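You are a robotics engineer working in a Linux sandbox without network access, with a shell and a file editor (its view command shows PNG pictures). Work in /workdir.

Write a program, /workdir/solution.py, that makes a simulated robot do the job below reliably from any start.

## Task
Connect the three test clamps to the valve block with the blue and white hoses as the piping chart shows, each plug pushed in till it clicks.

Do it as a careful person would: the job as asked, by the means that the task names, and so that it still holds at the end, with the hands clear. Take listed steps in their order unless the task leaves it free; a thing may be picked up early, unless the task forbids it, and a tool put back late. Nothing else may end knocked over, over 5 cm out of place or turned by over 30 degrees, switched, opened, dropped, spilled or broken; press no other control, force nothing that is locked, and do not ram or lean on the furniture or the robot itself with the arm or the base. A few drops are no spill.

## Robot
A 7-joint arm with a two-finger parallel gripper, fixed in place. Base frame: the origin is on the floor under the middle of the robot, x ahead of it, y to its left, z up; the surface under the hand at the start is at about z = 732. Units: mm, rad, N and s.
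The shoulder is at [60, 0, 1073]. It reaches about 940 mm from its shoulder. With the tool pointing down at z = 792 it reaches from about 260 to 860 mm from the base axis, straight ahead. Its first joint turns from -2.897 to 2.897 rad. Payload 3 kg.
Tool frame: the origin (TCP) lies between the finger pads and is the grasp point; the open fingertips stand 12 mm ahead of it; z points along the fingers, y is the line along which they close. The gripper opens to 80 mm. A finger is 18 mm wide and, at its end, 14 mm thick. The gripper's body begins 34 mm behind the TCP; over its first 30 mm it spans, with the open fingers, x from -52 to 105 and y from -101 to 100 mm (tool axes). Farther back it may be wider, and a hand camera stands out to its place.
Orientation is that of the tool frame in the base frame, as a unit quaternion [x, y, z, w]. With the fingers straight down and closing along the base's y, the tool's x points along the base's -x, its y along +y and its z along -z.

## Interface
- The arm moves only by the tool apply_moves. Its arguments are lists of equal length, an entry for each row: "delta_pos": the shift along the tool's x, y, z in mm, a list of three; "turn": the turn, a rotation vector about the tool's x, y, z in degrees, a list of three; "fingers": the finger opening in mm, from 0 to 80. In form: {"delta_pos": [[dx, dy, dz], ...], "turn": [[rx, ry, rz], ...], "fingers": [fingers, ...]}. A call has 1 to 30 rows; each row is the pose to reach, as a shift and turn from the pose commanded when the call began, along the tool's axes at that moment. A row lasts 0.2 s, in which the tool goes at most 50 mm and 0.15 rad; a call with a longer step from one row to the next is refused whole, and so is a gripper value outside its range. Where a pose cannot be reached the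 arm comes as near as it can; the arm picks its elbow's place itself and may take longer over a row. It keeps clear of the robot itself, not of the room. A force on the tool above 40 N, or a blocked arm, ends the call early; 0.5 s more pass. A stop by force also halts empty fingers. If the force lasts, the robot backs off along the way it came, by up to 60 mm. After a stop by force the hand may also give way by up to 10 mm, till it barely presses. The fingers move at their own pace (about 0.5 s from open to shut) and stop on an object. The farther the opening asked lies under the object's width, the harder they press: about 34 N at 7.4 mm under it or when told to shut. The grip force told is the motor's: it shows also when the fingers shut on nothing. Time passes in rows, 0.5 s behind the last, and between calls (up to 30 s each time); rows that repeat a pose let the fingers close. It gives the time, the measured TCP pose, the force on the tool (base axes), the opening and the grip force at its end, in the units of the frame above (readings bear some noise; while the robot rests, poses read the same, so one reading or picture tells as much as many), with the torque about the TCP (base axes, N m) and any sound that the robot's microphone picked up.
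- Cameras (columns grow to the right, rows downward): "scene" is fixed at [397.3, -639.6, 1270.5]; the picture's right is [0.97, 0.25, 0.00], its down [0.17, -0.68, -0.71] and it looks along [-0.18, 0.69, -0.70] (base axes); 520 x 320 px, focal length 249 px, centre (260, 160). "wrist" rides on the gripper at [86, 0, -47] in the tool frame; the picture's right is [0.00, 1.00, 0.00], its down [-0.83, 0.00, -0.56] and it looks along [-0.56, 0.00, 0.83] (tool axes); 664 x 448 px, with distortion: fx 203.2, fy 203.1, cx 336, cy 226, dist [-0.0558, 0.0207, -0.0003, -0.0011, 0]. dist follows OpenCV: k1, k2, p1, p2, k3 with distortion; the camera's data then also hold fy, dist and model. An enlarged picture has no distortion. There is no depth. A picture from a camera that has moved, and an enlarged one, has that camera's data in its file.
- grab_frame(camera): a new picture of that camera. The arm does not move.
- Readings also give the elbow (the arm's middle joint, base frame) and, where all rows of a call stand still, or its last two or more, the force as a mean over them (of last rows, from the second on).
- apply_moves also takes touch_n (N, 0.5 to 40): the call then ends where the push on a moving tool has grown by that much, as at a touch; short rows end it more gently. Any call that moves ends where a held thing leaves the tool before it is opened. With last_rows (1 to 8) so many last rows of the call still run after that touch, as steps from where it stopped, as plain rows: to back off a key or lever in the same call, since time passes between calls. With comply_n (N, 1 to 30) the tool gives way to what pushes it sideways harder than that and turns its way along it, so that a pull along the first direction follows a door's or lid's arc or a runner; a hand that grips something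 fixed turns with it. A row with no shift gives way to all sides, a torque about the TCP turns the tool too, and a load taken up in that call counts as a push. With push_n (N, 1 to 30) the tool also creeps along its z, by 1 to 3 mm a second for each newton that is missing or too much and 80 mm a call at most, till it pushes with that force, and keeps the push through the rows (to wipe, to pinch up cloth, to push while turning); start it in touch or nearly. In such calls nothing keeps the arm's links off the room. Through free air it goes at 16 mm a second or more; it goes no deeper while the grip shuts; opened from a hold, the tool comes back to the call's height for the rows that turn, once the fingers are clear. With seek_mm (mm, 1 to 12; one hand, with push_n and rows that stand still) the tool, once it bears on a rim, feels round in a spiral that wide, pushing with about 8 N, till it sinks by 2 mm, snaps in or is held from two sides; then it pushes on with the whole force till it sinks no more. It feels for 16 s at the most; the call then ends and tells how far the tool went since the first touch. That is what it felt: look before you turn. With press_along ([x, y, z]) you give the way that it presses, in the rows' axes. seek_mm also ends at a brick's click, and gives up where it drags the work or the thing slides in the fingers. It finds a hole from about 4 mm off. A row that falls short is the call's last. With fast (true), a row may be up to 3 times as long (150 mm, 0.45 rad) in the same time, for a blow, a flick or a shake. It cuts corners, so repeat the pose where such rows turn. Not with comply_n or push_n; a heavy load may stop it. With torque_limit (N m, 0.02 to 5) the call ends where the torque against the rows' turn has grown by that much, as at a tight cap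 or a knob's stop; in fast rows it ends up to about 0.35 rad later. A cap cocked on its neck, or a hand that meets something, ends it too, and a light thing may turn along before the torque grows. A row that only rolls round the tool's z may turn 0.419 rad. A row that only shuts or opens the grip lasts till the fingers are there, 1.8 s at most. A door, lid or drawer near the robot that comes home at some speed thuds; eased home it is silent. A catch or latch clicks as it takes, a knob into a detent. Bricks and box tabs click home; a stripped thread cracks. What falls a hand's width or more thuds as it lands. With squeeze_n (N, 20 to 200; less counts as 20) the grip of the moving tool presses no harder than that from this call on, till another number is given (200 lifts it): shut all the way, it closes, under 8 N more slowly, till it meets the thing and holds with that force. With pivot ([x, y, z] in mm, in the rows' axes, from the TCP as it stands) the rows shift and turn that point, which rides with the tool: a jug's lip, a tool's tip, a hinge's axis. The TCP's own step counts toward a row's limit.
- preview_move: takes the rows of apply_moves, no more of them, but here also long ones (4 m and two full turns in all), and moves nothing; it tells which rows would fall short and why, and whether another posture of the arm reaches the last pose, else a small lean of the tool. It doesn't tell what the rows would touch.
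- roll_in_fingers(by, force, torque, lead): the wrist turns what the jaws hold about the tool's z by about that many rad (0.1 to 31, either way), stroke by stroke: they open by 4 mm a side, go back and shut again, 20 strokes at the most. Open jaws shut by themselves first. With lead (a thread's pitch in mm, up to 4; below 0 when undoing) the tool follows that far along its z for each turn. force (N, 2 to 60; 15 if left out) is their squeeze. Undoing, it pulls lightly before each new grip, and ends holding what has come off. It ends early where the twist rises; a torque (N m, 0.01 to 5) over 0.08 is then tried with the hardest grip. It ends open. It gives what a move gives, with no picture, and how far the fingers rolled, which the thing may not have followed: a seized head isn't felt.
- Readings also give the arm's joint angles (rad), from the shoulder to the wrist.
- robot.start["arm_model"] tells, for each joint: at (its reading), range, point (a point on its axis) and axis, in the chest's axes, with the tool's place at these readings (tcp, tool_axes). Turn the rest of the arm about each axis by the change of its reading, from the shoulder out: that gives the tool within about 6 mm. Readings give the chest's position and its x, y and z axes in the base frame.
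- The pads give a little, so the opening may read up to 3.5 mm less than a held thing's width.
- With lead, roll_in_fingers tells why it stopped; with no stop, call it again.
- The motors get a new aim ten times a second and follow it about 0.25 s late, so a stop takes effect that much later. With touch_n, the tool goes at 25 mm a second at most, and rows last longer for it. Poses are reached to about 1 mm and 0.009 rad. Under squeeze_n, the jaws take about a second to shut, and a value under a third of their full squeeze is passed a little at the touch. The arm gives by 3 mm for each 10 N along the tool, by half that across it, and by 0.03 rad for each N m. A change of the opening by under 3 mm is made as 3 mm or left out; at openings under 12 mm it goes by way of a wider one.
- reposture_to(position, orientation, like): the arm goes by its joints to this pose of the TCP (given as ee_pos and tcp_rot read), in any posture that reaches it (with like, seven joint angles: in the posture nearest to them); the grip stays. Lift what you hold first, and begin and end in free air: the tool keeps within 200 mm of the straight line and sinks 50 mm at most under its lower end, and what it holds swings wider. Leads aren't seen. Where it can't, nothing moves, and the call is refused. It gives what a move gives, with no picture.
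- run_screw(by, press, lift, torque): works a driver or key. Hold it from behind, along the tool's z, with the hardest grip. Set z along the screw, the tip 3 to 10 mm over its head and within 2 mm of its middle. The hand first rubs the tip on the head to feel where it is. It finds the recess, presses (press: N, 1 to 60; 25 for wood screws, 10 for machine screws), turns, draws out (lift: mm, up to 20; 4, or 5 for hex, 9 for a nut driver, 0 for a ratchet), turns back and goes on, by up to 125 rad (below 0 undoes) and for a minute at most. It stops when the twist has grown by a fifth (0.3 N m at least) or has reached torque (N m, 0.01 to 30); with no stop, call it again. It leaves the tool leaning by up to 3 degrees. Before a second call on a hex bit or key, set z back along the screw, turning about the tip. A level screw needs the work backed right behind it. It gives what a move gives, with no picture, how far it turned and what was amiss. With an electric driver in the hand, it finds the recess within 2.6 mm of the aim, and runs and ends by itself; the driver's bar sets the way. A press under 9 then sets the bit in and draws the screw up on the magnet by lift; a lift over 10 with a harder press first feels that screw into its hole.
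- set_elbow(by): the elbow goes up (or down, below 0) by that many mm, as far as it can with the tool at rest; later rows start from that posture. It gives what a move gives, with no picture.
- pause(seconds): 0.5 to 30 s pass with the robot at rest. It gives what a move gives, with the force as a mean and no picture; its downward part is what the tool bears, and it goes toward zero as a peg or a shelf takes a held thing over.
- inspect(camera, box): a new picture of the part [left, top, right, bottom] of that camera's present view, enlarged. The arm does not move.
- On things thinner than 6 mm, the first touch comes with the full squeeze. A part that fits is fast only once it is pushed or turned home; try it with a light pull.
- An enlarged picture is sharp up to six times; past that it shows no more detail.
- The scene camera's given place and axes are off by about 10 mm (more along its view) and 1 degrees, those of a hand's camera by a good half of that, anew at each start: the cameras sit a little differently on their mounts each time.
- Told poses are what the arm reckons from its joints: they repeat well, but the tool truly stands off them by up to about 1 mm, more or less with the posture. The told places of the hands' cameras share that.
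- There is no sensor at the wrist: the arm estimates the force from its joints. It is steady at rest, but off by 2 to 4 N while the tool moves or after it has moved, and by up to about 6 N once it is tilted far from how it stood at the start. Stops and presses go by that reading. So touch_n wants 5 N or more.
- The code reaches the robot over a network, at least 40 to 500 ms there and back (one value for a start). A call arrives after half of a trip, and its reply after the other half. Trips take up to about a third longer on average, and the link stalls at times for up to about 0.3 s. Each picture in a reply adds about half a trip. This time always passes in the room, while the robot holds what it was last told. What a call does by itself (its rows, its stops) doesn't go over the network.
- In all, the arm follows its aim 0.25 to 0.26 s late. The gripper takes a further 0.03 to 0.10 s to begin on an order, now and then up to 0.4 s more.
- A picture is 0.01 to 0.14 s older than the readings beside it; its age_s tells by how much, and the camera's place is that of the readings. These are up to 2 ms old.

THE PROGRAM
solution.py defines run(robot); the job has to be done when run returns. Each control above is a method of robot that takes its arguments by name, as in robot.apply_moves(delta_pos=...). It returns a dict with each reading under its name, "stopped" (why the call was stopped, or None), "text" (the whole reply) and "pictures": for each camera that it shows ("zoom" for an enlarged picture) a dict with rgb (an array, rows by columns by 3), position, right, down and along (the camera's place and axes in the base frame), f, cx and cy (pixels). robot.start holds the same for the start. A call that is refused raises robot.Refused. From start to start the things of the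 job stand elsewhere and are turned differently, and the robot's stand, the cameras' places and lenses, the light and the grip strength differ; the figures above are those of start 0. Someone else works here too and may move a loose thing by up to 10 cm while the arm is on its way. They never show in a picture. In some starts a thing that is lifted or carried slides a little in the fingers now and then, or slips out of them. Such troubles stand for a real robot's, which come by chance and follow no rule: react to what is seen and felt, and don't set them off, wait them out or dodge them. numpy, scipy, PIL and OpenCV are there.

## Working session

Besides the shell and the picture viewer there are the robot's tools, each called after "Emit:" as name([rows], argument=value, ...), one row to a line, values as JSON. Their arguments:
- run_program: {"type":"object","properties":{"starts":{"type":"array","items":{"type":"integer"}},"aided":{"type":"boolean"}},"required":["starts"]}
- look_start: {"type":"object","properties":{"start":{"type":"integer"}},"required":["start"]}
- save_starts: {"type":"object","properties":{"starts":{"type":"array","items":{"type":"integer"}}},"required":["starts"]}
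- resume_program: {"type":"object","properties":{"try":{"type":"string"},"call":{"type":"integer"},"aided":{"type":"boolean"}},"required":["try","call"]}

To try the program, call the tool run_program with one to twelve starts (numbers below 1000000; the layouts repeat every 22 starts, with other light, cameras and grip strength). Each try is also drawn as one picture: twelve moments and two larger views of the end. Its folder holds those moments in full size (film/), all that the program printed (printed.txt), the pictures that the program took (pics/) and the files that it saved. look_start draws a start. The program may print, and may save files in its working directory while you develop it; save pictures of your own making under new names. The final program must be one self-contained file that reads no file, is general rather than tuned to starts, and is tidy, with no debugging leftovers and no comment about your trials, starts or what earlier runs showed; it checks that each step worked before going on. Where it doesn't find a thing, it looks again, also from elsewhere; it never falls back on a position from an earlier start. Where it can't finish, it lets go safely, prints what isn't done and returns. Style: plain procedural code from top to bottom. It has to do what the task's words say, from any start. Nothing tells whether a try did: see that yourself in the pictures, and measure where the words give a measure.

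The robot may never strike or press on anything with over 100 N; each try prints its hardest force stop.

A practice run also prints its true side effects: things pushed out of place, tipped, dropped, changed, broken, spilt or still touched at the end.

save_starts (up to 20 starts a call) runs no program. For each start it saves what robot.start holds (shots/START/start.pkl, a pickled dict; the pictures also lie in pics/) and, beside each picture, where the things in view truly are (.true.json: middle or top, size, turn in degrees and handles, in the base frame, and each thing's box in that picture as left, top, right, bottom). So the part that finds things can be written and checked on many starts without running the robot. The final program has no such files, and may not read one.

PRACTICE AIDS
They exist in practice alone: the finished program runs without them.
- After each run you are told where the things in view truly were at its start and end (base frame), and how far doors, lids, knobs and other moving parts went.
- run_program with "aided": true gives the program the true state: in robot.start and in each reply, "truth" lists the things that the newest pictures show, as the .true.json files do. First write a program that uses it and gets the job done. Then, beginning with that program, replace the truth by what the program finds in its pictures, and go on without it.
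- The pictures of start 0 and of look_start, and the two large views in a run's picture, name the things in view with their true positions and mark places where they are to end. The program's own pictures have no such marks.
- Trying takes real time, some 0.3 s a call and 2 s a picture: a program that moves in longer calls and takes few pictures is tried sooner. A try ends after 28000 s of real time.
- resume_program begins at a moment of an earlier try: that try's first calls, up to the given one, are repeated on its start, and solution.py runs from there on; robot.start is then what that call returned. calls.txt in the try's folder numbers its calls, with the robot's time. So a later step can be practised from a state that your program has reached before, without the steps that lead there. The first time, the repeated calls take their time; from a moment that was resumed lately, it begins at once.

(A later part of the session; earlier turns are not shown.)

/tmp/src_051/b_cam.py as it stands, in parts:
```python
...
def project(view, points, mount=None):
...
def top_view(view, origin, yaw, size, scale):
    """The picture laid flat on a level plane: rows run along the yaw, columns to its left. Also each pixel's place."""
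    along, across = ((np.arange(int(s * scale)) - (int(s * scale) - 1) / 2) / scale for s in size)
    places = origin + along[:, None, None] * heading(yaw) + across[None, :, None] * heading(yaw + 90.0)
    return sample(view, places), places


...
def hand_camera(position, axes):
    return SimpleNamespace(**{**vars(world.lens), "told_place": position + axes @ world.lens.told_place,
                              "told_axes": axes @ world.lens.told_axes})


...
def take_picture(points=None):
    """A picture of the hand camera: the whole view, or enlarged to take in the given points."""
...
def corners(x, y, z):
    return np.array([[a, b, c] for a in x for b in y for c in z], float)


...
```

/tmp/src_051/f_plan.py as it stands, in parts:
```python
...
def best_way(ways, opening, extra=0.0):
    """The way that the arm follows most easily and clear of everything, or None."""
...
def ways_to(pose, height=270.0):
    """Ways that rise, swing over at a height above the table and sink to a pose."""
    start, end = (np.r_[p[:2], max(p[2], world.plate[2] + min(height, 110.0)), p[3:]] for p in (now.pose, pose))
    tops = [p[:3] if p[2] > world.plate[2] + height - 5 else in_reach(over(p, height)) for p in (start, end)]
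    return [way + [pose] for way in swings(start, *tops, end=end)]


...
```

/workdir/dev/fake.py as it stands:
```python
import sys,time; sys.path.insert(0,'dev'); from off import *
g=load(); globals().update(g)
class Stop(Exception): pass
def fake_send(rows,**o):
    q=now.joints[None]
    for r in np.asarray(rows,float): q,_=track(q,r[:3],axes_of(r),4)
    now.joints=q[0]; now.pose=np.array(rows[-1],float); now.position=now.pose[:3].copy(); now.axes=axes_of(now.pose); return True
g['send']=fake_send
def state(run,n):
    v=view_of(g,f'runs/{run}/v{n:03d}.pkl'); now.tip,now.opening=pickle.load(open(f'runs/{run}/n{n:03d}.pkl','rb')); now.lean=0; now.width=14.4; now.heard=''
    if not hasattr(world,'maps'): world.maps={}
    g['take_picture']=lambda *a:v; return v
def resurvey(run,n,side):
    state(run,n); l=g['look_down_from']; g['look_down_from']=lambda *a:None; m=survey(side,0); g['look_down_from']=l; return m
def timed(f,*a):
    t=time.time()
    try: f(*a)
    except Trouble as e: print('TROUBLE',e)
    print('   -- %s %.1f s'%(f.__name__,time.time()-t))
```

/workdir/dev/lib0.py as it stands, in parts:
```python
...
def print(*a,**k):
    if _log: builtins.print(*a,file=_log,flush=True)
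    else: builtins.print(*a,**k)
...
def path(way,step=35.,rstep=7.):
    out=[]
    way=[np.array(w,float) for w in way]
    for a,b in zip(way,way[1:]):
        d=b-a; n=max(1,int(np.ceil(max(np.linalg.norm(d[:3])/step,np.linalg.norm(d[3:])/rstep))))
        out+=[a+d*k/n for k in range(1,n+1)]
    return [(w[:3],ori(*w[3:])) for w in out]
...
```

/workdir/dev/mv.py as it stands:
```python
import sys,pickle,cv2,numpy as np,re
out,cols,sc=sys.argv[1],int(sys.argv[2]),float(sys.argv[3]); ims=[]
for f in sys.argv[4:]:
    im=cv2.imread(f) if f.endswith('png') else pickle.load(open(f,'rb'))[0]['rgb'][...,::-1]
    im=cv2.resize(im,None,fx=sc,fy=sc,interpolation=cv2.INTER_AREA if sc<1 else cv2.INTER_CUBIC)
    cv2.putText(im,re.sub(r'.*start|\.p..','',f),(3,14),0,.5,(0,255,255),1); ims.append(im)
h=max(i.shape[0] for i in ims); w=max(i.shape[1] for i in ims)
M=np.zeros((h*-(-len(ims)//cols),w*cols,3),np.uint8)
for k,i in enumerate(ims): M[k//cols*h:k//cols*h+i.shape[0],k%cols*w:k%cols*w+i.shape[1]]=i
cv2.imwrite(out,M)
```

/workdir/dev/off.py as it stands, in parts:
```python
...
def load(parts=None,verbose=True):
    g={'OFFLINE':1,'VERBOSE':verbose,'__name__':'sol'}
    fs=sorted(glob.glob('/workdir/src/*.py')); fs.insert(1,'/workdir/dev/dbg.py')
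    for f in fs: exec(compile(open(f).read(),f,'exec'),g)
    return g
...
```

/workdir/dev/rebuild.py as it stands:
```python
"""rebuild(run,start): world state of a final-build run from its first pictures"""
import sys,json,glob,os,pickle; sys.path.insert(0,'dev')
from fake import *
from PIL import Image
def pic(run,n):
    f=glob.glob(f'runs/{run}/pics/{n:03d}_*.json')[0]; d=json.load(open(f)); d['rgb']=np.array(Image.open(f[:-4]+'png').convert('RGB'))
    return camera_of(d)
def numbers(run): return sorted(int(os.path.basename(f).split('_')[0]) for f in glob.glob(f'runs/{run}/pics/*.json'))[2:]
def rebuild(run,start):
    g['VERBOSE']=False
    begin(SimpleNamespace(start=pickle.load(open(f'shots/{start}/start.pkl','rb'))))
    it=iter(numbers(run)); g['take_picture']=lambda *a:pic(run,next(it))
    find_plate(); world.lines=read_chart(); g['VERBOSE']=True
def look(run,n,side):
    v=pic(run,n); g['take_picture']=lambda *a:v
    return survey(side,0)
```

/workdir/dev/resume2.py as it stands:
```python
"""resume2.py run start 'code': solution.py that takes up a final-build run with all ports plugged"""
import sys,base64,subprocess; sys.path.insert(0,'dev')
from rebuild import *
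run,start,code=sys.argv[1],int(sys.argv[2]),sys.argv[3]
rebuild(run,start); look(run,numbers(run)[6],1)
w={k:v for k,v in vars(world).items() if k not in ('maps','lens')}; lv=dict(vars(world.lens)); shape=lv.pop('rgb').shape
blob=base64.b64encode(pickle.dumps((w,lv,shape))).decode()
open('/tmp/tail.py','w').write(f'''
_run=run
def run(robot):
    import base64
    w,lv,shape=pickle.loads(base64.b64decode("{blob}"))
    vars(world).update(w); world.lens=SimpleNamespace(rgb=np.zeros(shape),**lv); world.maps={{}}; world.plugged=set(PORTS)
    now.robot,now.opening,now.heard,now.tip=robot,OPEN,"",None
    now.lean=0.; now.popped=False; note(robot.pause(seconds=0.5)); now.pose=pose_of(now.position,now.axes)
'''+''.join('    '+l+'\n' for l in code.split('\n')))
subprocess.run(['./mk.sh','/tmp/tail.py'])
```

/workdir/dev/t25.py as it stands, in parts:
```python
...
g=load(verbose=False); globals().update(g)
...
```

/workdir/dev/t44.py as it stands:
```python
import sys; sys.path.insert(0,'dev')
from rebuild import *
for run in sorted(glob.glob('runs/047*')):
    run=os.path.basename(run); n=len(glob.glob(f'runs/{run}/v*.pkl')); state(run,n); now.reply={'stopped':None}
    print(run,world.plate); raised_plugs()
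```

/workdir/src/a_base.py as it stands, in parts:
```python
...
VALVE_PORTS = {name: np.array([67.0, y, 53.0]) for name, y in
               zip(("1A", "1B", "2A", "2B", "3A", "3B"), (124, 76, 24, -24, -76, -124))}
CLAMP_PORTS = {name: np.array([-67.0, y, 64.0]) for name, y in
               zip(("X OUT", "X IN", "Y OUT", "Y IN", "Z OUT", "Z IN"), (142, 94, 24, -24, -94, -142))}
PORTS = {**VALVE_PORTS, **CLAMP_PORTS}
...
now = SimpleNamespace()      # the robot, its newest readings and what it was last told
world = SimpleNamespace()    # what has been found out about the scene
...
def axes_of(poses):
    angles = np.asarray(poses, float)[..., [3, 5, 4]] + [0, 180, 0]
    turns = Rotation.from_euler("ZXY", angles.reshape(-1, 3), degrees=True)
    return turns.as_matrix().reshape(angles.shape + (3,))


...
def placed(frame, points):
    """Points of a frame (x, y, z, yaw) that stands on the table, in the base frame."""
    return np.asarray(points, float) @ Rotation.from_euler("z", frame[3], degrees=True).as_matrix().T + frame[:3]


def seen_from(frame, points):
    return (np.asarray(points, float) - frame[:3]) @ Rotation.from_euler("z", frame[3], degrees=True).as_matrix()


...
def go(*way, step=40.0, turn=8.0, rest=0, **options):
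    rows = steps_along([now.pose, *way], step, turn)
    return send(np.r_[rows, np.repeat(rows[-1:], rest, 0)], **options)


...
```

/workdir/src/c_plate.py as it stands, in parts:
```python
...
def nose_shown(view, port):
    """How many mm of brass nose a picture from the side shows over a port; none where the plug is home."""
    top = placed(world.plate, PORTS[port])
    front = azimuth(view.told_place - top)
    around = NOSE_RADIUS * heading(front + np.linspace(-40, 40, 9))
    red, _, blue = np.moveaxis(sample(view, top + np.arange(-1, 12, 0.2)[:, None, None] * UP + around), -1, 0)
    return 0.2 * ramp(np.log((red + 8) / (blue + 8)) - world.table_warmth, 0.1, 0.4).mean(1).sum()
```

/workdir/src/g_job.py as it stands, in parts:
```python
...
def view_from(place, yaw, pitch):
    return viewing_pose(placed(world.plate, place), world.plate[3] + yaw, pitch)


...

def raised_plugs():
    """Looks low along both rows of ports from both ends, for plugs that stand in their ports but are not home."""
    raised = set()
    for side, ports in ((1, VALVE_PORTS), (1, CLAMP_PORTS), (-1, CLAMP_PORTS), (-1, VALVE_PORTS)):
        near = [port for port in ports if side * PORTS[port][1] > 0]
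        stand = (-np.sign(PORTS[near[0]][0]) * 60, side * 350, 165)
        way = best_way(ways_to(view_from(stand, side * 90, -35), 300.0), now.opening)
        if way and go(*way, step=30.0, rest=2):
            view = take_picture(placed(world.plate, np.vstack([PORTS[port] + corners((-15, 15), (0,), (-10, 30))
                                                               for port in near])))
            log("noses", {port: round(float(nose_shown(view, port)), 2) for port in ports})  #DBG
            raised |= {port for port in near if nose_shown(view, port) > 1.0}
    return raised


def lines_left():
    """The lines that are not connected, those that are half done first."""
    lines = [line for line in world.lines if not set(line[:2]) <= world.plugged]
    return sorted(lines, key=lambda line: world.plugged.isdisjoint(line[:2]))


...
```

```bash
cd /workdir; cat >> dev/fake.py <<'EOF'
def lens_of(run):
    l=pickle.load(open(f'runs/{run}/v001.pkl','rb')); lv=l[0]
    lv['told_place'],lv['told_axes']=(lv['told_place']-l[3])@l[4],l[4].T@lv['told_axes']; world.lens=SimpleNamespace(**lv)
EOF
sed -i 's/state(run,n); now.reply/state(run,n); lens_of(run); now.reply/' dev/t44.py; python3 dev/t44.py | grep -v noses
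```

```text
047_start660 [556.21   0.01 721.07   0.13]
way 13 of 24 cost 13.0 step 0.21 margin 0.06 ends [ 0.11  0.41  0.6   2.07 -0.7   1.29 -3.59]
no way miss 0.1575897917257419 []
way 0 of 24 cost 4.6 step 0.12 margin 0.06 ends [-0.56  0.59 -0.01  1.68  0.53  1.27 -2.41]
way 0 of 12 cost 0.9 step 0.11 margin 0.96 ends [-0.62  0.34 -0.06  2.08  0.52  1.19 -2.57]
047_start661 [604.84  50.23 721.11   0.3 ]
way 14 of 24 cost 11.7 step 0.18 margin 0.09 ends [ 0.08  0.65  0.73  1.77 -0.83  1.47 -3.56]
no way miss 0.193498587654417 []
way 0 of 24 cost 4.1 step 0.14 margin 0.09 ends [-0.64  0.65  0.22  1.61  0.44  1.21 -2.25]
way 0 of 12 cost 0.9 step 0.13 margin 0.98 ends [-0.74  0.37  0.2   2.05  0.5   1.12 -2.43]
047_start663 [427.99 356.67 720.56  44.87]
way 12 of 24 cost 15.6 step 0.13 margin 0.00 ends [ 1.05  0.39  0.41  2.04 -0.65  1.25 -3.65]
no way miss 0.20367762451461352 []
way 0 of 24 cost 5.7 step 0.12 margin 0.00 ends [ 0.36  0.65 -0.18  1.59  0.63  1.34 -2.44]
way 0 of 12 cost 0.8 step 0.12 margin 1.03 ends [ 0.34  0.39 -0.24  2.01  0.59  1.24 -2.59]
047_start666 [454.82  49.82 720.84  -0.24]
way 12 of 24 cost 9.8 step 0.12 margin 0.12 ends [ 0.55  0.27  0.34  2.2  -0.48  1.24 -3.52]
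no way miss 0.124339071720683 []
way 0 of 24 cost 3.1 step 0.10 margin 0.12 ends [-0.22  0.33 -0.38  2.14  0.67  1.18 -2.58]
way 0 of 12 cost 0.8 step 0.09 margin 0.57 ends [-0.24  0.09 -0.48  2.47  0.55  1.1  -2.68]
047_start668 [604.81  -1.   721.3   -0.37]
way 13 of 24 cost 14.0 step 0.21 margin 0.03 ends [ 0.04  0.54  0.66  1.9  -0.79  1.37 -3.61]
no way miss 0.19513102150395567 []
way 0 of 24 cost 5.2 step 0.16 margin 0.03 ends [-0.63  0.71  0.12  1.49  0.46  1.3  -2.3 ]
way 0 of 12 cost 0.9 step 0.14 margin 1.02 ends [-0.71  0.43  0.09  1.95  0.49  1.19 -2.47]
047_start670 [321.68 463.23 720.49  45.1 ]
way 14 of 24 cost 6.8 step 0.18 margin 0.20 ends [ 1.02  0.82  0.81  1.55 -0.86  1.63 -3.45]
no way miss 0.1792369321405425 []
way 0 of 24 cost 2.1 step 0.13 margin 0.19 ends [ 0.1   0.49  0.38  1.93  0.47  1.02 -2.21]
way 0 of 12 cost 0.9 step 0.11 margin 0.71 ends [-0.    0.21  0.38  2.33  0.59  0.97 -2.4 ]
047_start671 [357.23 357.28 720.52  45.12]
way 14 of 24 cost 13.9 step 0.19 margin 0.04 ends [ 1.31  0.36  0.27  2.06 -0.54  1.26 -3.61]
no way miss 0.18117554359239973 []
way 0 of 24 cost 4.8 step 0.11 margin 0.04 ends [ 0.59  0.49 -0.37  1.89  0.72  1.26 -2.53]
way 0 of 12 cost 0.8 step 0.10 margin 0.77 ends [ 0.59  0.24 -0.46  2.27  0.63  1.17 -2.64]
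047_start673 [286.44 427.65 720.54  45.02]
way 23 of 24 cost 6.0 step 0.18 margin 0.23 ends [ 1.09  0.68  0.71  1.71 -0.72  1.53 -3.42]
no way miss 0.0711286354598882 []
way 0 of 24 cost 1.7 step 0.13 margin 0.23 ends [ 0.26  0.35  0.17  2.1   0.61  1.03 -2.34]
way 0 of 12 cost 0.9 step 0.10 margin 0.57 ends [ 0.2   0.09  0.13  2.47  0.65  0.99 -2.5 ]
047_start676 [357.71 356.61 721.23  45.53]
way 14 of 24 cost 14.3 step 0.19 margin 0.03 ends [ 1.33  0.35  0.25  2.07 -0.53  1.25 -3.62]
no way miss 0.1888516309100787 []
way 0 of 24 cost 5.0 step 0.11 margin 0.03 ends [ 0.61  0.5  -0.39  1.88  0.72  1.28 -2.53]
way 0 of 12 cost 0.8 step 0.10 margin 0.78 ends [ 0.61  0.25 -0.48  2.26  0.63  1.17 -2.65]
047_start678 [356.67 427.76 720.66  45.15]
way 14 of 24 cost 12.4 step 0.18 margin 0.07 ends [ 1.16  0.58  0.48  1.76 -0.65  1.42 -3.58]
no way miss 0.1790542554916572 []
way 0 of 24 cost 4.2 step 0.12 margin 0.07 ends [ 0.44  0.51 -0.09  1.83  0.65  1.18 -2.37]
way 0 of 12 cost 0.9 step 0.11 margin 0.80 ends [ 0.41  0.25 -0.14  2.23  0.64  1.09 -2.51]
047_start680 [356.86 427.18 720.96  45.08]
way 14 of 24 cost 12.4 step 0.18 margin 0.07 ends [ 1.16  0.58  0.48  1.76 -0.65  1.42 -3.58]
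no way miss 0.1789329275639016 []
way 0 of 24 cost 4.2 step 0.12 margin 0.07 ends [ 0.44  0.51 -0.09  1.83  0.65  1.18 -2.37]
way 0 of 12 cost 0.8 step 0.11 margin 0.80 ends [ 0.41  0.25 -0.14  2.24  0.64  1.09 -2.51]
047_start681 [427.63 426.73 720.4   44.91]
way 14 of 24 cost 12.0 step 0.18 margin 0.08 ends [ 0.81  0.71  0.78  1.72 -0.89  1.51 -3.57]
no way miss 0.22399681933944587 []
way 0 of 24 cost 4.2 step 0.15 margin 0.08 ends [ 0.08  0.72  0.31  1.53  0.37  1.22 -2.2 ]
way 0 of 12 cost 0.9 step 0.14 margin 1.01 ends [-0.04  0.42  0.3   2.    0.44  1.11 -2.38]
```

```bash
cd /workdir; python3 - <<'EOF'
s=open('src/g_job.py').read()
a,b=s.index('def raised_plugs'),s.index('def lines_left')
s=s[:a]+'''def raised_plugs():
    """Looks at the ports from low down on either side, for plugs that stand in their ports but are not home."""
    raised = set()
    for side in (1, -1):
        way = best_way(ways_to(view_from((-150, side * 330, 165), side * 125, -30), 300.0), now.opening)
        if way and go(*way, step=30.0, rest=2):
            for row in (VALVE_PORTS, CLAMP_PORTS):
                near = [port for port in row if side * row[port][1] > 0]
                around = [row[port] + corners((-15, 15), (0,), (-10, 30)) for port in near]
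                view = take_picture(placed(world.plate, np.vstack(around)))
                log("noses", {port: round(float(nose_shown(view, port)), 2) for port in near})  #DBG
                raised |= {port for port in near if nose_shown(view, port) > 1.0}
    return raised


'''+s[b:]
open('src/g_job.py','w').write(s)
EOF
python3 dev/t44.py | grep -v noses; cat /tmp/t43.out
```

```text
047_start660 [556.21   0.01 721.07   0.13]
way 9 of 24 cost 13.1 step 0.31 margin 0.34 ends [-1.08 -0.6   1.84  2.47  0.12  0.59  1.63]
way 7 of 24 cost 15.7 step 0.31 margin 0.12 ends [ 1.16 -0.49 -1.88  2.47  0.09  0.59 -1.79]
047_start661 [604.84  50.23 721.11   0.3 ]
no way miss 0.1899464814693861 []
way 4 of 24 cost 2.2 step 0.20 margin 0.64 ends [-0.54  0.18  0.01  2.39  0.85  0.73 -2.18]
047_start663 [427.99 356.67 720.56  44.87]
no way miss 0.20827499901612373 []
way 6 of 24 cost 2.2 step 0.22 margin 0.68 ends [ 0.42  0.2  -0.31  2.35  0.84  0.83 -2.29]
047_start666 [454.82  49.82 720.84  -0.24]
way 10 of 24 cost 12.1 step 0.20 margin 0.33 ends [-0.7  -0.67  1.73  2.54  0.27  0.73  1.73]
no way miss 0.3175778191228052 []
047_start668 [604.81  -1.   721.3   -0.37]
no way miss 0.17992045936643034 []
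way 4 of 24 cost 2.1 step 0.20 margin 0.72 ends [-0.64  0.23  0.02  2.3   0.78  0.78 -2.2 ]
047_start670 [321.68 463.23 720.49  45.1 ]
no way miss 0.14718784074303198 []
way 6 of 24 cost 2.3 step 0.21 margin 0.40 ends [ 0.59  0.02 -0.15  2.62  1.01  0.61 -2.18]
047_start671 [357.23 357.28 720.52  45.12]
way 9 of 24 cost 22.5 step 0.40 margin 0.06 ends [-0.39 -0.37  2.    2.44 -0.28  0.68  2.01]
way 4 of 24 cost 18.8 step 0.44 margin 0.05 ends [ 1.66 -0.73 -1.7   2.63 -0.41  0.57 -1.41]
047_start673 [286.44 427.65 720.54  45.02]
no way miss 0.033066862876750786 []
way 4 of 24 cost 3.1 step 0.26 margin 0.24 ends [ 0.88 -0.12 -0.49  2.77  0.95  0.57 -2.2 ]
047_start676 [357.71 356.61 721.23  45.53]
way 9 of 24 cost 23.4 step 0.41 margin 0.05 ends [-0.39 -0.35  2.    2.44 -0.31  0.68  2.03]
way 7 of 24 cost 17.5 step 0.38 margin 0.05 ends [ 1.67 -0.72 -1.7   2.62 -0.39  0.57 -1.43]
047_start678 [356.67 427.76 720.66  45.15]
no way miss 0.20861376988131491 []
way 6 of 24 cost 2.3 step 0.20 margin 0.47 ends [ 0.8   0.07 -0.48  2.55  0.96  0.69 -2.23]
047_start680 [356.86 427.18 720.96  45.08]
no way miss 0.20878834112130457 []
way 6 of 24 cost 2.3 step 0.20 margin 0.47 ends [ 0.8   0.07 -0.48  2.55  0.96  0.69 -2.23]
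047_start681 [427.63 426.73 720.4   44.91]
no way miss 0.16382966931507936 []
way 4 of 24 cost 2.2 step 0.20 margin 0.69 ends [ 0.15  0.21  0.11  2.34  0.81  0.72 -2.15]
047_start663 33 {('b', 181, 407, True, True)} {('b', 181, 407, True, False)}
```

```bash
cd /workdir; cat > dev/t45.py <<'EOF'
import sys; sys.path.insert(0,'dev')
from rebuild import *
g['VERBOSE']=False
runs=[os.path.basename(r) for r in sorted(glob.glob('runs/047*'))]
for stand,yaw,pitch in (((-140,340,165),125,-10),((-140,340,165),110,-10),((-140,340,165),115,-20),((-10,330,165),115,-20),((-10,330,165),105,-15)):
  for side in (1,-1):
    res=[]
    for run in runs[::2]+runs[-5:-4]:
        n=len(glob.glob(f'runs/{run}/v*.pkl')); state(run,n); lens_of(run)
        pose=view_from(np.array(stand)*(1,side,1),side*yaw,pitch)
        way=best_way(ways_to(pose,300.),29.)
        if way:
            go(*way); res.append((round(float(np.minimum(now.joints-world.arm.low,world.arm.high-now.joints).min()),2),round(float(now.joints[2]),1)))
        else: res.append(None)
    px=project(hand_camera(pose[:3],axes_of(pose)),placed(world.plate,[p for p in PORTS.values() if p[1]*side>0]))
    print(stand,side*yaw,pitch,res,px.round().astype(int).tolist())
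print(world.arm.low,world.arm.high, project(hand_camera(pose[:3],axes_of(pose)),pose[:3]+corners((9,),(-28,28),(12,))@axes_of(pose).T))
EOF
python3 dev/t45.py; cat /tmp/t43.out
```

```text
(-140, 340, 165) 125 -10 [(0.08, 0.4), (0.19, 0.2), (0.2, 0.2), (0.04, 0.3), (0.05, 0.2), (0.13, 0.1), None] [[369, 318], [349, 328], [331, 336], [290, 296], [273, 311], [255, 327]]
(-140, 340, 165) -125 -10 [(0.61, 0.0), (0.67, -0.1), (0.73, 0.1), (0.45, -0.4), (0.45, -0.4), (0.5, -0.3), (0.29, -0.2)] [[344, 336], [326, 328], [307, 318], [420, 327], [403, 311], [387, 296]]
(-140, 340, 165) 110 -10 [None, None, None, None, None, None, None] [[423, 312], [404, 324], [387, 334], [339, 299], [326, 315], [312, 332]]
(-140, 340, 165) -110 -10 [(0.56, -0.1), (0.62, -0.3), (0.68, 0.0), (0.4, -0.6), (0.4, -0.6), (0.45, -0.4), (0.24, -0.3)] [[287, 334], [271, 324], [252, 312], [363, 332], [350, 315], [337, 299]]
(-140, 340, 165) 115 -20 [None, None, None, None, None, None, None] [[401, 277], [382, 287], [366, 295], [323, 263], [310, 277], [296, 291]]
(-140, 340, 165) -115 -20 [(0.62, -0.0), (0.68, -0.2), (0.73, 0.0), (0.45, -0.7), (0.46, -0.7), (0.49, -0.4), (0.28, -0.4)] [[308, 295], [292, 287], [274, 277], [379, 292], [366, 277], [353, 263]]
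(-10, 330, 165) 115 -20 [(0.0, 0.2), (0.11, -0.1), (0.12, -0.0), (0.0, -0.0), (0.0, -0.1), (0.09, -0.2), None] [[324, 258], [311, 272], [301, 283], [200, 232], [203, 254], [206, 275]]
(-10, 330, 165) -115 -20 [(0.95, 0.3), (1.03, 0.1), (1.11, 0.3), (0.79, -0.1), (0.8, -0.1), (0.86, 0.0), (0.64, 0.1)] [[374, 283], [364, 272], [352, 258], [469, 276], [473, 254], [478, 233]]
(-10, 330, 165) 105 -15 [None, (0.04, -0.1), (0.04, 0.0), None, None, (0.0, -0.1), None] [[355, 275], [344, 291], [334, 303], [236, 261], [240, 281], [245, 302]]
(-10, 330, 165) -105 -15 [(0.91, 0.4), (0.98, 0.2), (1.07, 0.4), (0.75, -0.1), (0.75, -0.1), (0.83, 0.0), (0.61, 0.1)] [[340, 303], [332, 291], [321, 275], [430, 302], [436, 281], [441, 261]]
[-2.86 -1.73 -2.86  0.1  -2.86 -0.58 -3.65] [2.86 1.73 2.86 3.04 2.86 3.12 2.08] [[285.42 291.  ]
 [396.95 291.06]]
047_start663 33 {('b', 181, 407, True, True)} {('b', 181, 407, True, False)}
047_start668 59 {('b', 138, -298, True, True)} {('b', 138, -298, True, False)}
```

```bash
cd /workdir; sed -i 's/^for stand,yaw,pitch in .*/for stand,yaw,pitch in (((-10,330,165),130,-20),((-10,330,165),140,-20),((-140,340,165),155,-15)):/' dev/t45.py; python3 dev/t45.py; cat /tmp/t43.out
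```

```text
(-10, 330, 165) 130 -20 [(0.23, 0.1), (0.3, -0.0), (0.31, 0.1), (0.21, -0.1), (0.22, -0.1), (0.32, -0.2), (0.12, 0.1)] [[277, 253], [261, 266], [247, 277], [132, 205], [132, 231], [132, 257]]
(-10, 330, 165) -130 -20 [(0.98, 0.3), (1.06, 0.1), (1.14, 0.3), (0.82, -0.0), (0.82, -0.0), (0.89, 0.1), (0.67, 0.2)] [[428, 277], [415, 266], [399, 253], [543, 257], [545, 232], [546, 206]]
(-10, 330, 165) 140 -20 [(0.33, 0.2), (0.46, -0.0), (0.47, 0.1), (0.31, 0.0), (0.32, 0.0), (0.43, -0.1), (0.27, 0.1)] [[244, 246], [224, 258], [207, 269], [69, 174], [65, 205], [61, 236]]
(-10, 330, 165) -140 -20 [(1.0, 0.3), (1.08, 0.1), (1.15, 0.3), (0.84, 0.0), (0.84, -0.0), (0.91, 0.1), (0.68, 0.2)] [[468, 269], [451, 259], [433, 247], [615, 237], [613, 206], [611, 175]]
(-140, 340, 165) 155 -15 [(0.4, 0.5), (0.52, 0.2), (0.53, 0.3), (0.37, 0.3), (0.37, 0.3), (0.48, 0.1), (0.32, 0.2)] [[264, 294], [239, 299], [216, 303], [183, 251], [154, 261], [117, 274]]
(-140, 340, 165) -155 -15 [(0.69, 0.1), (0.76, -0.1), (0.82, 0.1), (0.54, -0.3), (0.55, -0.3), (0.58, -0.2), (0.37, -0.2)] [[458, 304], [435, 299], [411, 294], [558, 275], [523, 262], [494, 251]]
[-2.86 -1.73 -2.86  0.1  -2.86 -0.58 -3.65] [2.86 1.73 2.86 3.04 2.86 3.12 2.08] [[285.42 291.  ]
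 [396.95 291.06]]
047_start663 33 {('b', 181, 407, True, True)} {('b', 181, 407, True, False)}
047_start668 59 {('b', 138, -298, True, True)} {('b', 138, -298, True, False)}
047_start671 7 {('b', 201, 231, False, True)} {('b', 201, 231, True, True)}
047_start671 12 {('b', 201, 232, False, True)} {('b', 201, 232, True, True)}
047_start671 17 {('b', 201, 232, False, True)} {('b', 201, 232, True, True)}
047_start671 22 {('b', 201, 232, False, False)} {('b', 201, 232, False, True)}
```

```bash
cd /workdir; sed -i 's/view_from((-150, side \* 330, 165), side \* 125, -30)/view_from((-10, side * 330, 165), side * 133, -20)/' src/g_job.py; tail -3 runs/049_start885/calls.txt; python3 dev/resume2.py 049_start885 885 'print(raised_plugs())'; sleep 240; cat /tmp/t43.out
```

```text
412 1118.7 s inspect
413 1121.7 s apply_moves
414 1122.0 s inspect
way 0 of 12 cost 1.2 step 0.23 margin 0.34 ends [0.58 0.25 0.05 1.57 0.21 1.64 0.61]
  plug white [173.73 303.35   8.  ] yaw -40 score 2.9 len 370 True inf
  plug white [198.74 336.88   8.  ] yaw -40 score 2.8 len 370 True inf
  plug blue [ 84.67 459.24   8.  ] yaw 10 score 2.7 len 365 True inf
  plug blue [ 92.16 417.91   8.  ] yaw 10 score 2.7 len 365 True inf
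  plug blue [203.69 123.53   8.  ] yaw 14 score 2.6 len 370 True inf
  plug blue [193.56 164.25   8.  ] yaw 14 score 2.6 len 370 True inf
047_start663 33 {('b', 181, 407, True, True)} {('b', 181, 407, True, False)}
047_start668 59 {('b', 138, -298, True, True)} {('b', 138, -298, True, False)}
047_start671 7 {('b', 201, 231, False, True)} {('b', 201, 231, True, True)}
047_start671 12 {('b', 201, 232, False, True)} {('b', 201, 232, True, True)}
047_start671 17 {('b', 201, 232, False, True)} {('b', 201, 232, True, True)}
047_start671 22 {('b', 201, 232, False, False)} {('b', 201, 232, False, True)}
047_start671 27 {('b', 201, 232, False, True)} {('b', 201, 232, True, True)}
047_start671 30 {('b', 203, 346, False, False)} {('b', 203, 346, False, True)}
047_start671 36 {('b', 205, 303, False, False), ('b', 201, 347, False, False)} {('b', 205, 303, False, True), ('b', 201, 347, False, True)}
047_start670 60 {('w', 32, -247, True, True)} {('w', 32, -247, False, True)}
047_start671 41 {('b', 206, 302, False, False), ('b', 202, 347, False, False)} {('b', 206, 302, False, True), ('b', 202, 347, False, True)}
047_start670 65 {('w', 32, -247, False, True)} {('w', 32, -247, True, True)}
047_start671 47 {('b', 202, 347, False, False)} {('b', 202, 347, False, True)}
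047_start671 53 {('b', 206, 302, False, False), ('b', 205, 346, False, False)} {('b', 206, 302, False, True), ('b', 205, 346, False, True)}
047_start671 55 {('b', 206, 302, False, False), ('b', 205, 346, False, False)} {('b', 206, 302, False, True), ('b', 205, 346, False, True)}
047_start671 57 {('b', 201, 347, False, False)} {('b', 201, 347, False, True)}
047_start671 61 {('b', 202, 347, False, False)} {('b', 202, 347, False, True)}
047_start671 63 {('b', 206, 302, False, False), ('b', 202, 347, False, False)} {('b', 206, 302, False, True), ('b', 202, 347, False, True)}
047_start671 65 {('b', 205, 303, False, False), ('b', 201, 347, False, False)} {('b', 205, 303, False, True), ('b', 201, 347, False, True)}
047_start671 67 {('b', 201, 347, False, False)} {('b', 201, 347, False, True)}
047_start671 69 {('b', 206, 303, False, False), ('b', 202, 347, False, False)} {('b', 202, 347, False, True), ('b', 206, 303, False, True)}
047_start671 71 {('b', 201, 347, True, True)} {('b', 201, 347, False, True)}
047_start671 75 {('b', 205, 302, False, False)} {('b', 205, 302, False, True)}
047_start671 77 {('b', 202, 347, False, False), ('b', 205, 302, False, False)} {('b', 202, 347, False, True), ('b', 205, 302, False, True)}
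047_start678 12 {('b', 113, 395, False, True)} {('b', 113, 395, False, False)}
047_start671 81 {('b', 205, 303, False, False)} {('b', 205, 303, False, True)}
047_start678 15 {('b', 141, 248, False, True)} {('b', 141, 248, False, False)}
047_start671 83 {('b', 202, 347, False, False)} {('b', 202, 347, False, True)}
047_start671 85 {('b', 206, 303, False, False), ('b', 202, 347, False, False)} {('b', 202, 347, False, True), ('b', 206, 303, False, True)}
047_start671 87 {('b', 201, 347, False, False), ('b', 206, 302, False, False)} {('b', 206, 302, False, True), ('b', 201, 347, False, True)}
047_start671 89 {('b', 205, 301, False, False)} {('b', 205, 301, False, True)}
047_start671 91 {('b', 205, 302, False, False)} {('b', 205, 302, False, True)}
047_start671 93 {('b', 205, 346, False, False)} {('b', 205, 346, False, True)}
047_start671 95 {('b', 201, 347, False, False), ('b', 205, 302, False, False)} {('b', 201, 347, False, True), ('b', 205, 302, False, True)}
047_start671 97 {('b', 201, 346, False, False), ('b', 205, 302, False, False)} {('b', 201, 346, False, True), ('b', 205, 302, False, True)}
047_start671 101 {('b', 206, 302, False, False)} {('b', 206, 302, False, True)}
047_start680 12 {('b', 224, 204, True, True)} {('b', 224, 204, True, False)}
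047_start671 103 {('b', 204, 300, False, False), ('b', 202, 347, False, False)} {('b', 202, 347, False, True), ('b', 204, 300, False, True)}
047_start671 107 {('b', 204, 299, False, False)} {('b', 204, 299, False, True)}
047_start680 19 {('b', -93, 283, True, False), ('w', 102, 464, False, False)} {('b', -93, 283, True, True), ('w', 102, 464, True, False)}
047_start671 109 {('b', 202, 346, False, False)} {('b', 202, 346, False, True)}
047_start671 113 {('b', 205, 299, False, True), ('b', 202, 347, False, False)} {('b', 202, 347, False, True), ('b', 205, 299, True, True)}
047_start671 115 {('b', 204, 299, False, False), ('b', 202, 347, False, False)} {('b', 202, 347, False, True), ('b', 204, 299, False, True)}
047_start671 117 {('b', 204, 300, False, False), ('b', 202, 347, False, False)} {('b', 202, 347, False, True), ('b', 204, 300, False, True)}
047_start671 119 {('b', 201, 347, False, False), ('b', 204, 300, False, False)} {('b', 204, 300, False, True), ('b', 201, 347, False, True)}
047_start671 121 {('b', 205, 299, False, False), ('b', 202, 346, False, False)} {('b', 202, 346, False, True), ('b', 205, 299, False, True)}
047_start671 123 {('b', 204, 299, False, False), ('b', 201, 346, False, False)} {('b', 204, 299, False, True), ('b', 201, 346, False, True)}
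047_start681 7 {('w', 41, 316, True, False)} {('w', 41, 316, True, True)}
047_start671 127 {('b', 202, 346, False, False)} {('b', 202, 346, False, True)}
047_start681 13 {('w', 41, 316, True, False)} {('w', 41, 316, True, True)}
047_start671 129 {('b', 205, 346, False, False)} {('b', 205, 346, False, True)}
047_start681 14 {('w', 41, 317, True, False)} {('w', 41, 317, False, True)}
047_start671 131 {('b', 205, 299, False, False)} {('b', 205, 299, False, True)}
047_start671 133 {('b', 202, 346, False, False)} {('b', 202, 346, False, True)}
047_start681 27 {('b', -10, 303, False, True), ('b', 27, 275, False, True)} {('b', 27, 275, False, False), ('b', -10, 303, False, False)}
047_start671 135 {('b', 204, 300, False, False), ('b', 202, 347, False, False)} {('b', 202, 347, False, True), ('b', 204, 300, False, True)}
047_start671 137 {('b', 206, 299, False, False), ('b', 205, 345, False, False)} {('b', 206, 299, True, True), ('b', 205, 345, False, True)}
047_start671 139 {('b', 204, 299, False, False)} {('b', 204, 299, False, True)}
047_start671 141 {('b', 202, 347, False, False)} {('b', 202, 347, False, True)}
047_start671 143 {('b', 201, 346, False, False)} {('b', 201, 346, False, True)}
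047_start671 145 {('b', 204, 299, False, True), ('b', 206, 345, False, False)} {('b', 206, 345, False, True), ('b', 204, 299, True, True)}
047_start671 147 {('b', 205, 299, False, False), ('b', 202, 346, False, True)} {('b', 202, 346, False, False), ('b', 205, 299, False, True)}
047_start671 151 {('b', 202, 347, False, False)} {('b', 202, 347, False, True)}
047_start671 153 {('b', 202, 347, True, True)} {('b', 202, 347, False, True)}
047_start671 155 {('b', 204, 299, False, False)} {('b', 204, 299, False, True)}
047_start671 157 {('b', 202, 346, False, False)} {('b', 202, 346, False, True)}
047_start671 159 {('b', 202, 346, False, False)} {('b', 202, 346, False, True)}
047_start671 161 {('b', 205, 299, False, False), ('b', 202, 347, False, False)} {('b', 202, 347, False, True), ('b', 205, 299, True, True)}
047_start671 163 {('b', 204, 299, False, False)} {('b', 204, 299, False, True)}
047_start671 165 {('b', 204, 300, False, False), ('b', 202, 347, False, False)} {('b', 202, 347, False, True), ('b', 204, 300, False, True)}
047_start671 169 {('b', 202, 347, False, False)} {('b', 202, 347, False, True)}
047_start671 171 {('b', 204, 299, False, False)} {('b', 204, 299, False, True)}
047_start671 173 {('b', 204, 300, False, False), ('b', 205, 346, False, False)} {('b', 205, 346, False, True), ('b', 204, 300, False, True)}
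047_start671 177 {('b', 204, 299, False, False), ('b', 201, 347, False, False)} {('b', 201, 347, False, True), ('b', 204, 299, True, True)}
047_start671 179 {('b', 205, 299, False, False)} {('b', 205, 299, False, True)}
047_start671 181 {('b', 202, 347, False, False)} {('b', 202, 347, False, True)}
047_start671 185 {('b', 205, 345, False, False)} {('b', 205, 345, False, True)}
047_start671 187 {('b', 204, 299, False, False)} {('b', 204, 299, False, True)}
047_start671 193 {('b', 205, 299, False, False), ('b', 202, 347, False, False)} {('b', 202, 347, False, True), ('b', 205, 299, False, True)}
047_start671 195 {('b', 205, 298, False, False), ('b', 201, 346, False, True)} {('b', 201, 346, False, False), ('b', 205, 298, False, True)}
047_start671 201 {('b', 207, 345, False, False)} {('b', 207, 345, False, True)}
047_start671 209 set() {('b', 206, 298, False, True)}
047_start671 211 {('b', 204, 300, False, False)} {('b', 204, 300, False, True)}
047_start671 217 {('b', 205, 299, False, True), ('b', 205, 345, True, True)} {('b', 205, 345, False, True), ('b', 205, 299, True, True)}
```

Emit:
resume_program(try="049_start885", call=414)

```text
start 885: the program ran to its end; ended at 1129 s after 4 calls; force stops 0; side effects: none; picture: runs/053_start885/film.png
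truly, at the start (base frame, mm): blue test hose middle [523.0, 298.0, 724.0]; blue hose plug middle [577.0, 259.0, 728.0], turned -161.0 degrees; blue hose plug middle [587.0, 218.0, 728.0], turned -168.0 degrees; blue test hose middle [362.0, 516.0, 724.0]; blue hose plug middle [468.0, 557.0, 728.0], turned -170.0 degrees; blue hose plug middle [475.0, 515.0, 728.0], turned -171.0 degrees; blue test hose middle [344.0, -205.0, 724.0]; blue hose plug middle [457.0, -208.0, 728.0], turned 168.0 degrees; blue hose plug middle [449.0, -249.0, 728.0], turned 168.0 degrees; white test hose middle [471.0, 469.0, 724.0]; white hose plug middle [587.0, 451.0, 728.0], turned 142.0 degrees; white hose plug middle [561.0, 418.0, 728.0], turned 141.0 degrees; white test hose middle [474.0, -103.0, 724.0]; white hose plug middle [583.0, -76.0, 728.0], turned 152.0 degrees; white hose plug middle [562.0, -112.0, 728.0], turned 148.0 degrees; white test hose middle [326.0, -391.0, 724.0]
truly, at the end (base frame, mm): blue test hose middle [431.0, 221.0, 827.0]; blue hose plug middle [338.0, 242.0, 794.0], turned -154.0 degrees; blue hose plug middle [472.0, 124.0, 783.0], turned 65.0 degrees; blue test hose middle [356.0, 199.0, 829.0]; blue hose plug middle [472.0, 224.0, 783.0], turned -43.0 degrees; blue hose plug middle [337.0, 123.0, 801.0], turned -38.0 degrees; blue test hose middle [400.0, -38.0, 814.0]; blue hose plug middle [472.0, 24.0, 783.0], turned 30.0 degrees; blue hose plug middle [338.0, 6.0, 794.0], turned 25.0 degrees; white test hose middle [421.0, 115.0, 839.0]; white hose plug middle [472.0, 176.0, 783.0], turned -109.0 degrees; white hose plug middle [338.0, 76.0, 794.0], turned 140.0 degrees; white test hose middle [408.0, 21.0, 839.0]; white hose plug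 middle [338.0, -42.0, 794.0], turned 104.0 degrees; white hose plug middle [472.0, -24.0, 783.0], turned -102.0 degrees; white test hose middle [398.0, 149.0, 876.0]
set()
```

```bash
cd /workdir; cat runs/053_start885/log.txt; grep -v 671 /tmp/t43.out | tail -30; cat runs/053_start885/calls.txt | tail -5
```

```text
no way miss 0.06676976432488738 []
way 0 of 24 cost 2.0 step 0.30 margin 0.37 ends [-0.05  0.05 -0.35  2.63  0.83  0.48 -1.96]
send 18 t 1127.8 to [ 461.   -160.1   871.97 -132.95  -20.      0.  ] err [-0.3  -0.    0.63] F [-1.48  1.71 -0.09] w 29.4 q [-0.05  0.04 -0.35  2.64  0.82  0.47 -1.96]  
picture 1
noses {'2B': 0.0, '3A': 0.0, '3B': 0.0}
picture 2
noses {'Y IN': 0.0, 'Z OUT': 0.0, 'Z IN': 0.0}
047_start663 33 {('b', 181, 407, True, True)} {('b', 181, 407, True, False)}
047_start668 59 {('b', 138, -298, True, True)} {('b', 138, -298, True, False)}
047_start670 60 {('w', 32, -247, True, True)} {('w', 32, -247, False, True)}
047_start670 65 {('w', 32, -247, False, True)} {('w', 32, -247, True, True)}
047_start678 12 {('b', 113, 395, False, True)} {('b', 113, 395, False, False)}
047_start678 15 {('b', 141, 248, False, True)} {('b', 141, 248, False, False)}
047_start680 12 {('b', 224, 204, True, True)} {('b', 224, 204, True, False)}
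047_start680 19 {('b', -93, 283, True, False), ('w', 102, 464, False, False)} {('b', -93, 283, True, True), ('w', 102, 464, True, False)}
047_start681 7 {('w', 41, 316, True, False)} {('w', 41, 316, True, True)}
047_start681 13 {('w', 41, 316, True, False)} {('w', 41, 316, True, True)}
047_start681 14 {('w', 41, 317, True, False)} {('w', 41, 317, False, True)}
047_start681 27 {('b', -10, 303, False, True), ('b', 27, 275, False, True)} {('b', 27, 275, False, False), ('b', -10, 303, False, False)}
047_start673 18 {('w', 185, 335, False, True)} {('w', 185, 335, False, False)}
422
414 1122.0 s inspect
415 1123.3 s pause
416 1127.8 s apply_moves
417 1128.0 s inspect
418 1128.4 s inspect
```

```bash
cd /workdir; cat > dev/t46.py <<'EOF'
import sys; sys.path.insert(0,'dev')
from rebuild import *
exec(open('/tmp/oldtrace.py').read(),g); g['VERBOSE']=False
new=g['trace_hose']; rows=[[],[]]
for run,n,x,y in (('047_start663',33,181,407),('047_start668',59,138,-298),('047_start678',12,113,395),('047_start680',12,224,204),('047_start673',18,185,335),('047_start681',27,10,290)):
    for r,t in zip(rows,(g['old_trace'],new)):
        g['trace_hose']=t; m=resurvey(run,n,int(np.sign(y))); v=state(run,n)
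        f,pl=top_view(v,placed(world.plate,(x-40,y,8)),world.plate[3],(200,140),2)
        f=np.ascontiguousarray(f[::-1,::-1,::-1].astype(np.uint8)); r.append(f)
        for q in m.plugs:
            l=seen_from(world.plate,np.r_[[q.tip],q.line]); px=np.c_[(y+70-l[:,1])*2,(x+60-l[:,0])*2].round().astype(np.int32)
            cv2.polylines(f,[px],False,(0,255,0) if q.covered>140 else (0,0,255),1); cv2.circle(f,tuple(int(a) for a in px[0]),4,(0,255,255),1)
cv2.imwrite('v/a.png',np.vstack([np.hstack(r) for r in rows]))
EOF
python3 dev/t46.py; python3 dev/mv.py v/b.png 2 1 runs/053_start885/pics/*zoom.png
```

```text
(no output)
```

View /workdir/v/a.png

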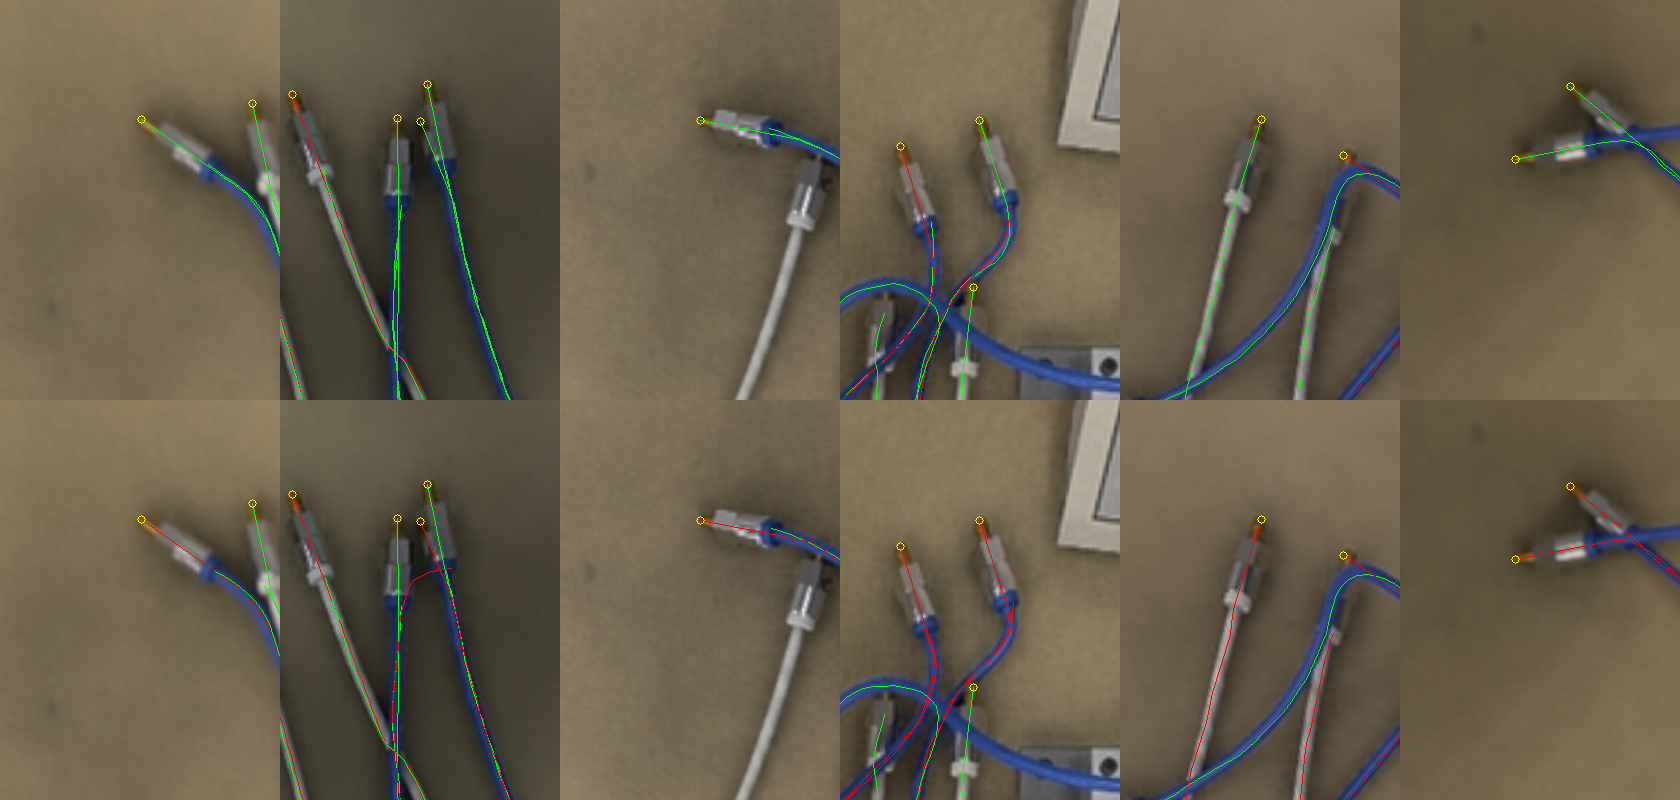

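View /workdir/v/b.png

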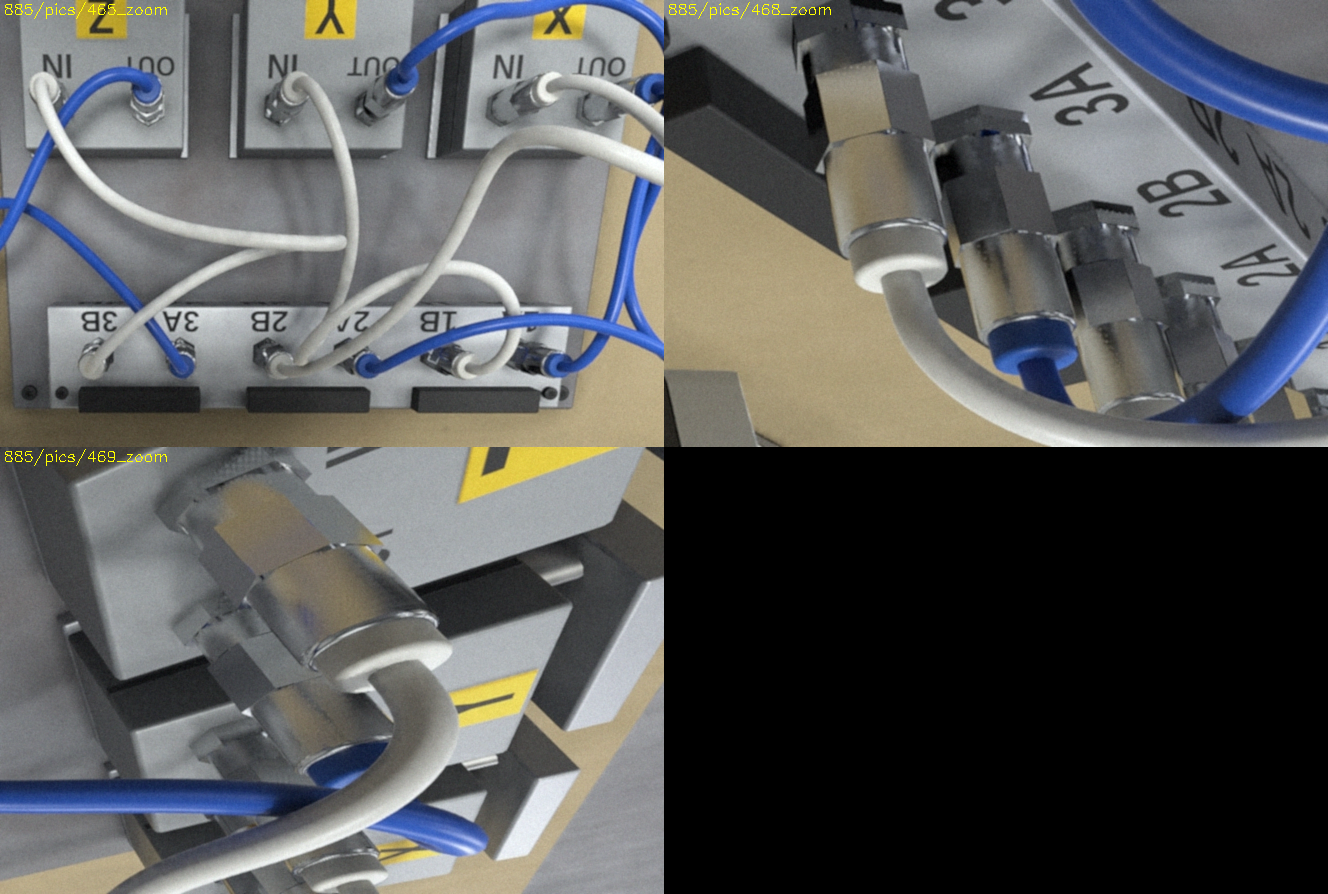

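```bash
cd /workdir; cat > dev/t45.py <<'EOF'
import sys; sys.path.insert(0,'dev')
from rebuild import *
g['VERBOSE']=False
runs=[os.path.basename(r) for r in sorted(glob.glob('runs/047*'))][:5]+['047_start670','047_start673','047_start681']
def st(run):
    if run=='885':
        rebuild('049_start885',885); g['VERBOSE']=False; now.reply={'stopped':None}; now.robot.reposture_to=None
        go(*best_way(ways_to(view_from((0,-90,400),180,22)),29.))
    else:
        n=len(glob.glob(f'runs/{run}/v*.pkl')); state(run,n); lens_of(run)
for run in ['885']+runs:
    st(run); res=[]
    for side in (1,-1):
      for stand,yaw,pitch in (((-140,340,165),155,-15),((20,340,165),135,-20))[::side]:
        pose=view_from(np.array(stand)*(1,side,1),side*yaw,pitch)
        way=best_way(ways_to(pose,300. if abs(seen_from(world.plate,now.pose[:3])[1]-side*300)>200 else 150),29.)
        if way:
            go(*way); res.append((round(float(np.minimum(now.joints-world.arm.low,world.arm.high-now.joints).min()),2),round(float(now.joints[2]),1)))
        else: res.append(None)
        px=project(hand_camera(pose[:3],axes_of(pose)),placed(world.plate,[p for p in PORTS.values() if p[1]*side>0]))
        if run=='885': print(px.round().astype(int).tolist())
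    print(run,res)
EOF
python3 dev/t45.py
```

```text
[[260, 286], [236, 291], [213, 296], [176, 241], [147, 252], [112, 266]]
[[226, 235], [212, 249], [200, 261], [17, 160], [34, 197], [48, 231]]
[[468, 261], [455, 249], [440, 235], [617, 231], [629, 196], [643, 160]]
[[455, 296], [432, 291], [408, 286], [555, 265], [519, 252], [489, 240]]
885 [(0.19, 0.1), (0.11, -0.1), (0.47, -1.9), (0.12, -1.4)]
047_start660 [(0.4, 0.5), (0.26, 0.3), (1.12, 0.3), (0.69, 0.2)]
047_start661 [(0.5, 0.3), (0.38, 0.1), (1.13, 0.3), (0.73, 0.2)]
047_start663 [(0.52, 0.2), (0.38, 0.1), (1.16, 0.1), (0.76, -0.0)]
047_start666 [(0.17, 0.6), (0.05, 0.4), (0.73, -0.3), (0.35, -0.4)]
047_start668 [(0.53, 0.3), (0.4, 0.2), (1.08, 0.3), (0.81, 0.2)]
047_start670 [(0.37, 0.3), (0.28, 0.2), (0.95, 0.3), (0.5, 0.2)]
047_start673 [(0.32, 0.2), (0.22, 0.1), (0.79, 0.1), (0.37, 0.0)]
047_start681 [(0.53, 0.3), (0.41, 0.1), (1.07, 0.4), (0.78, 0.3)]
```

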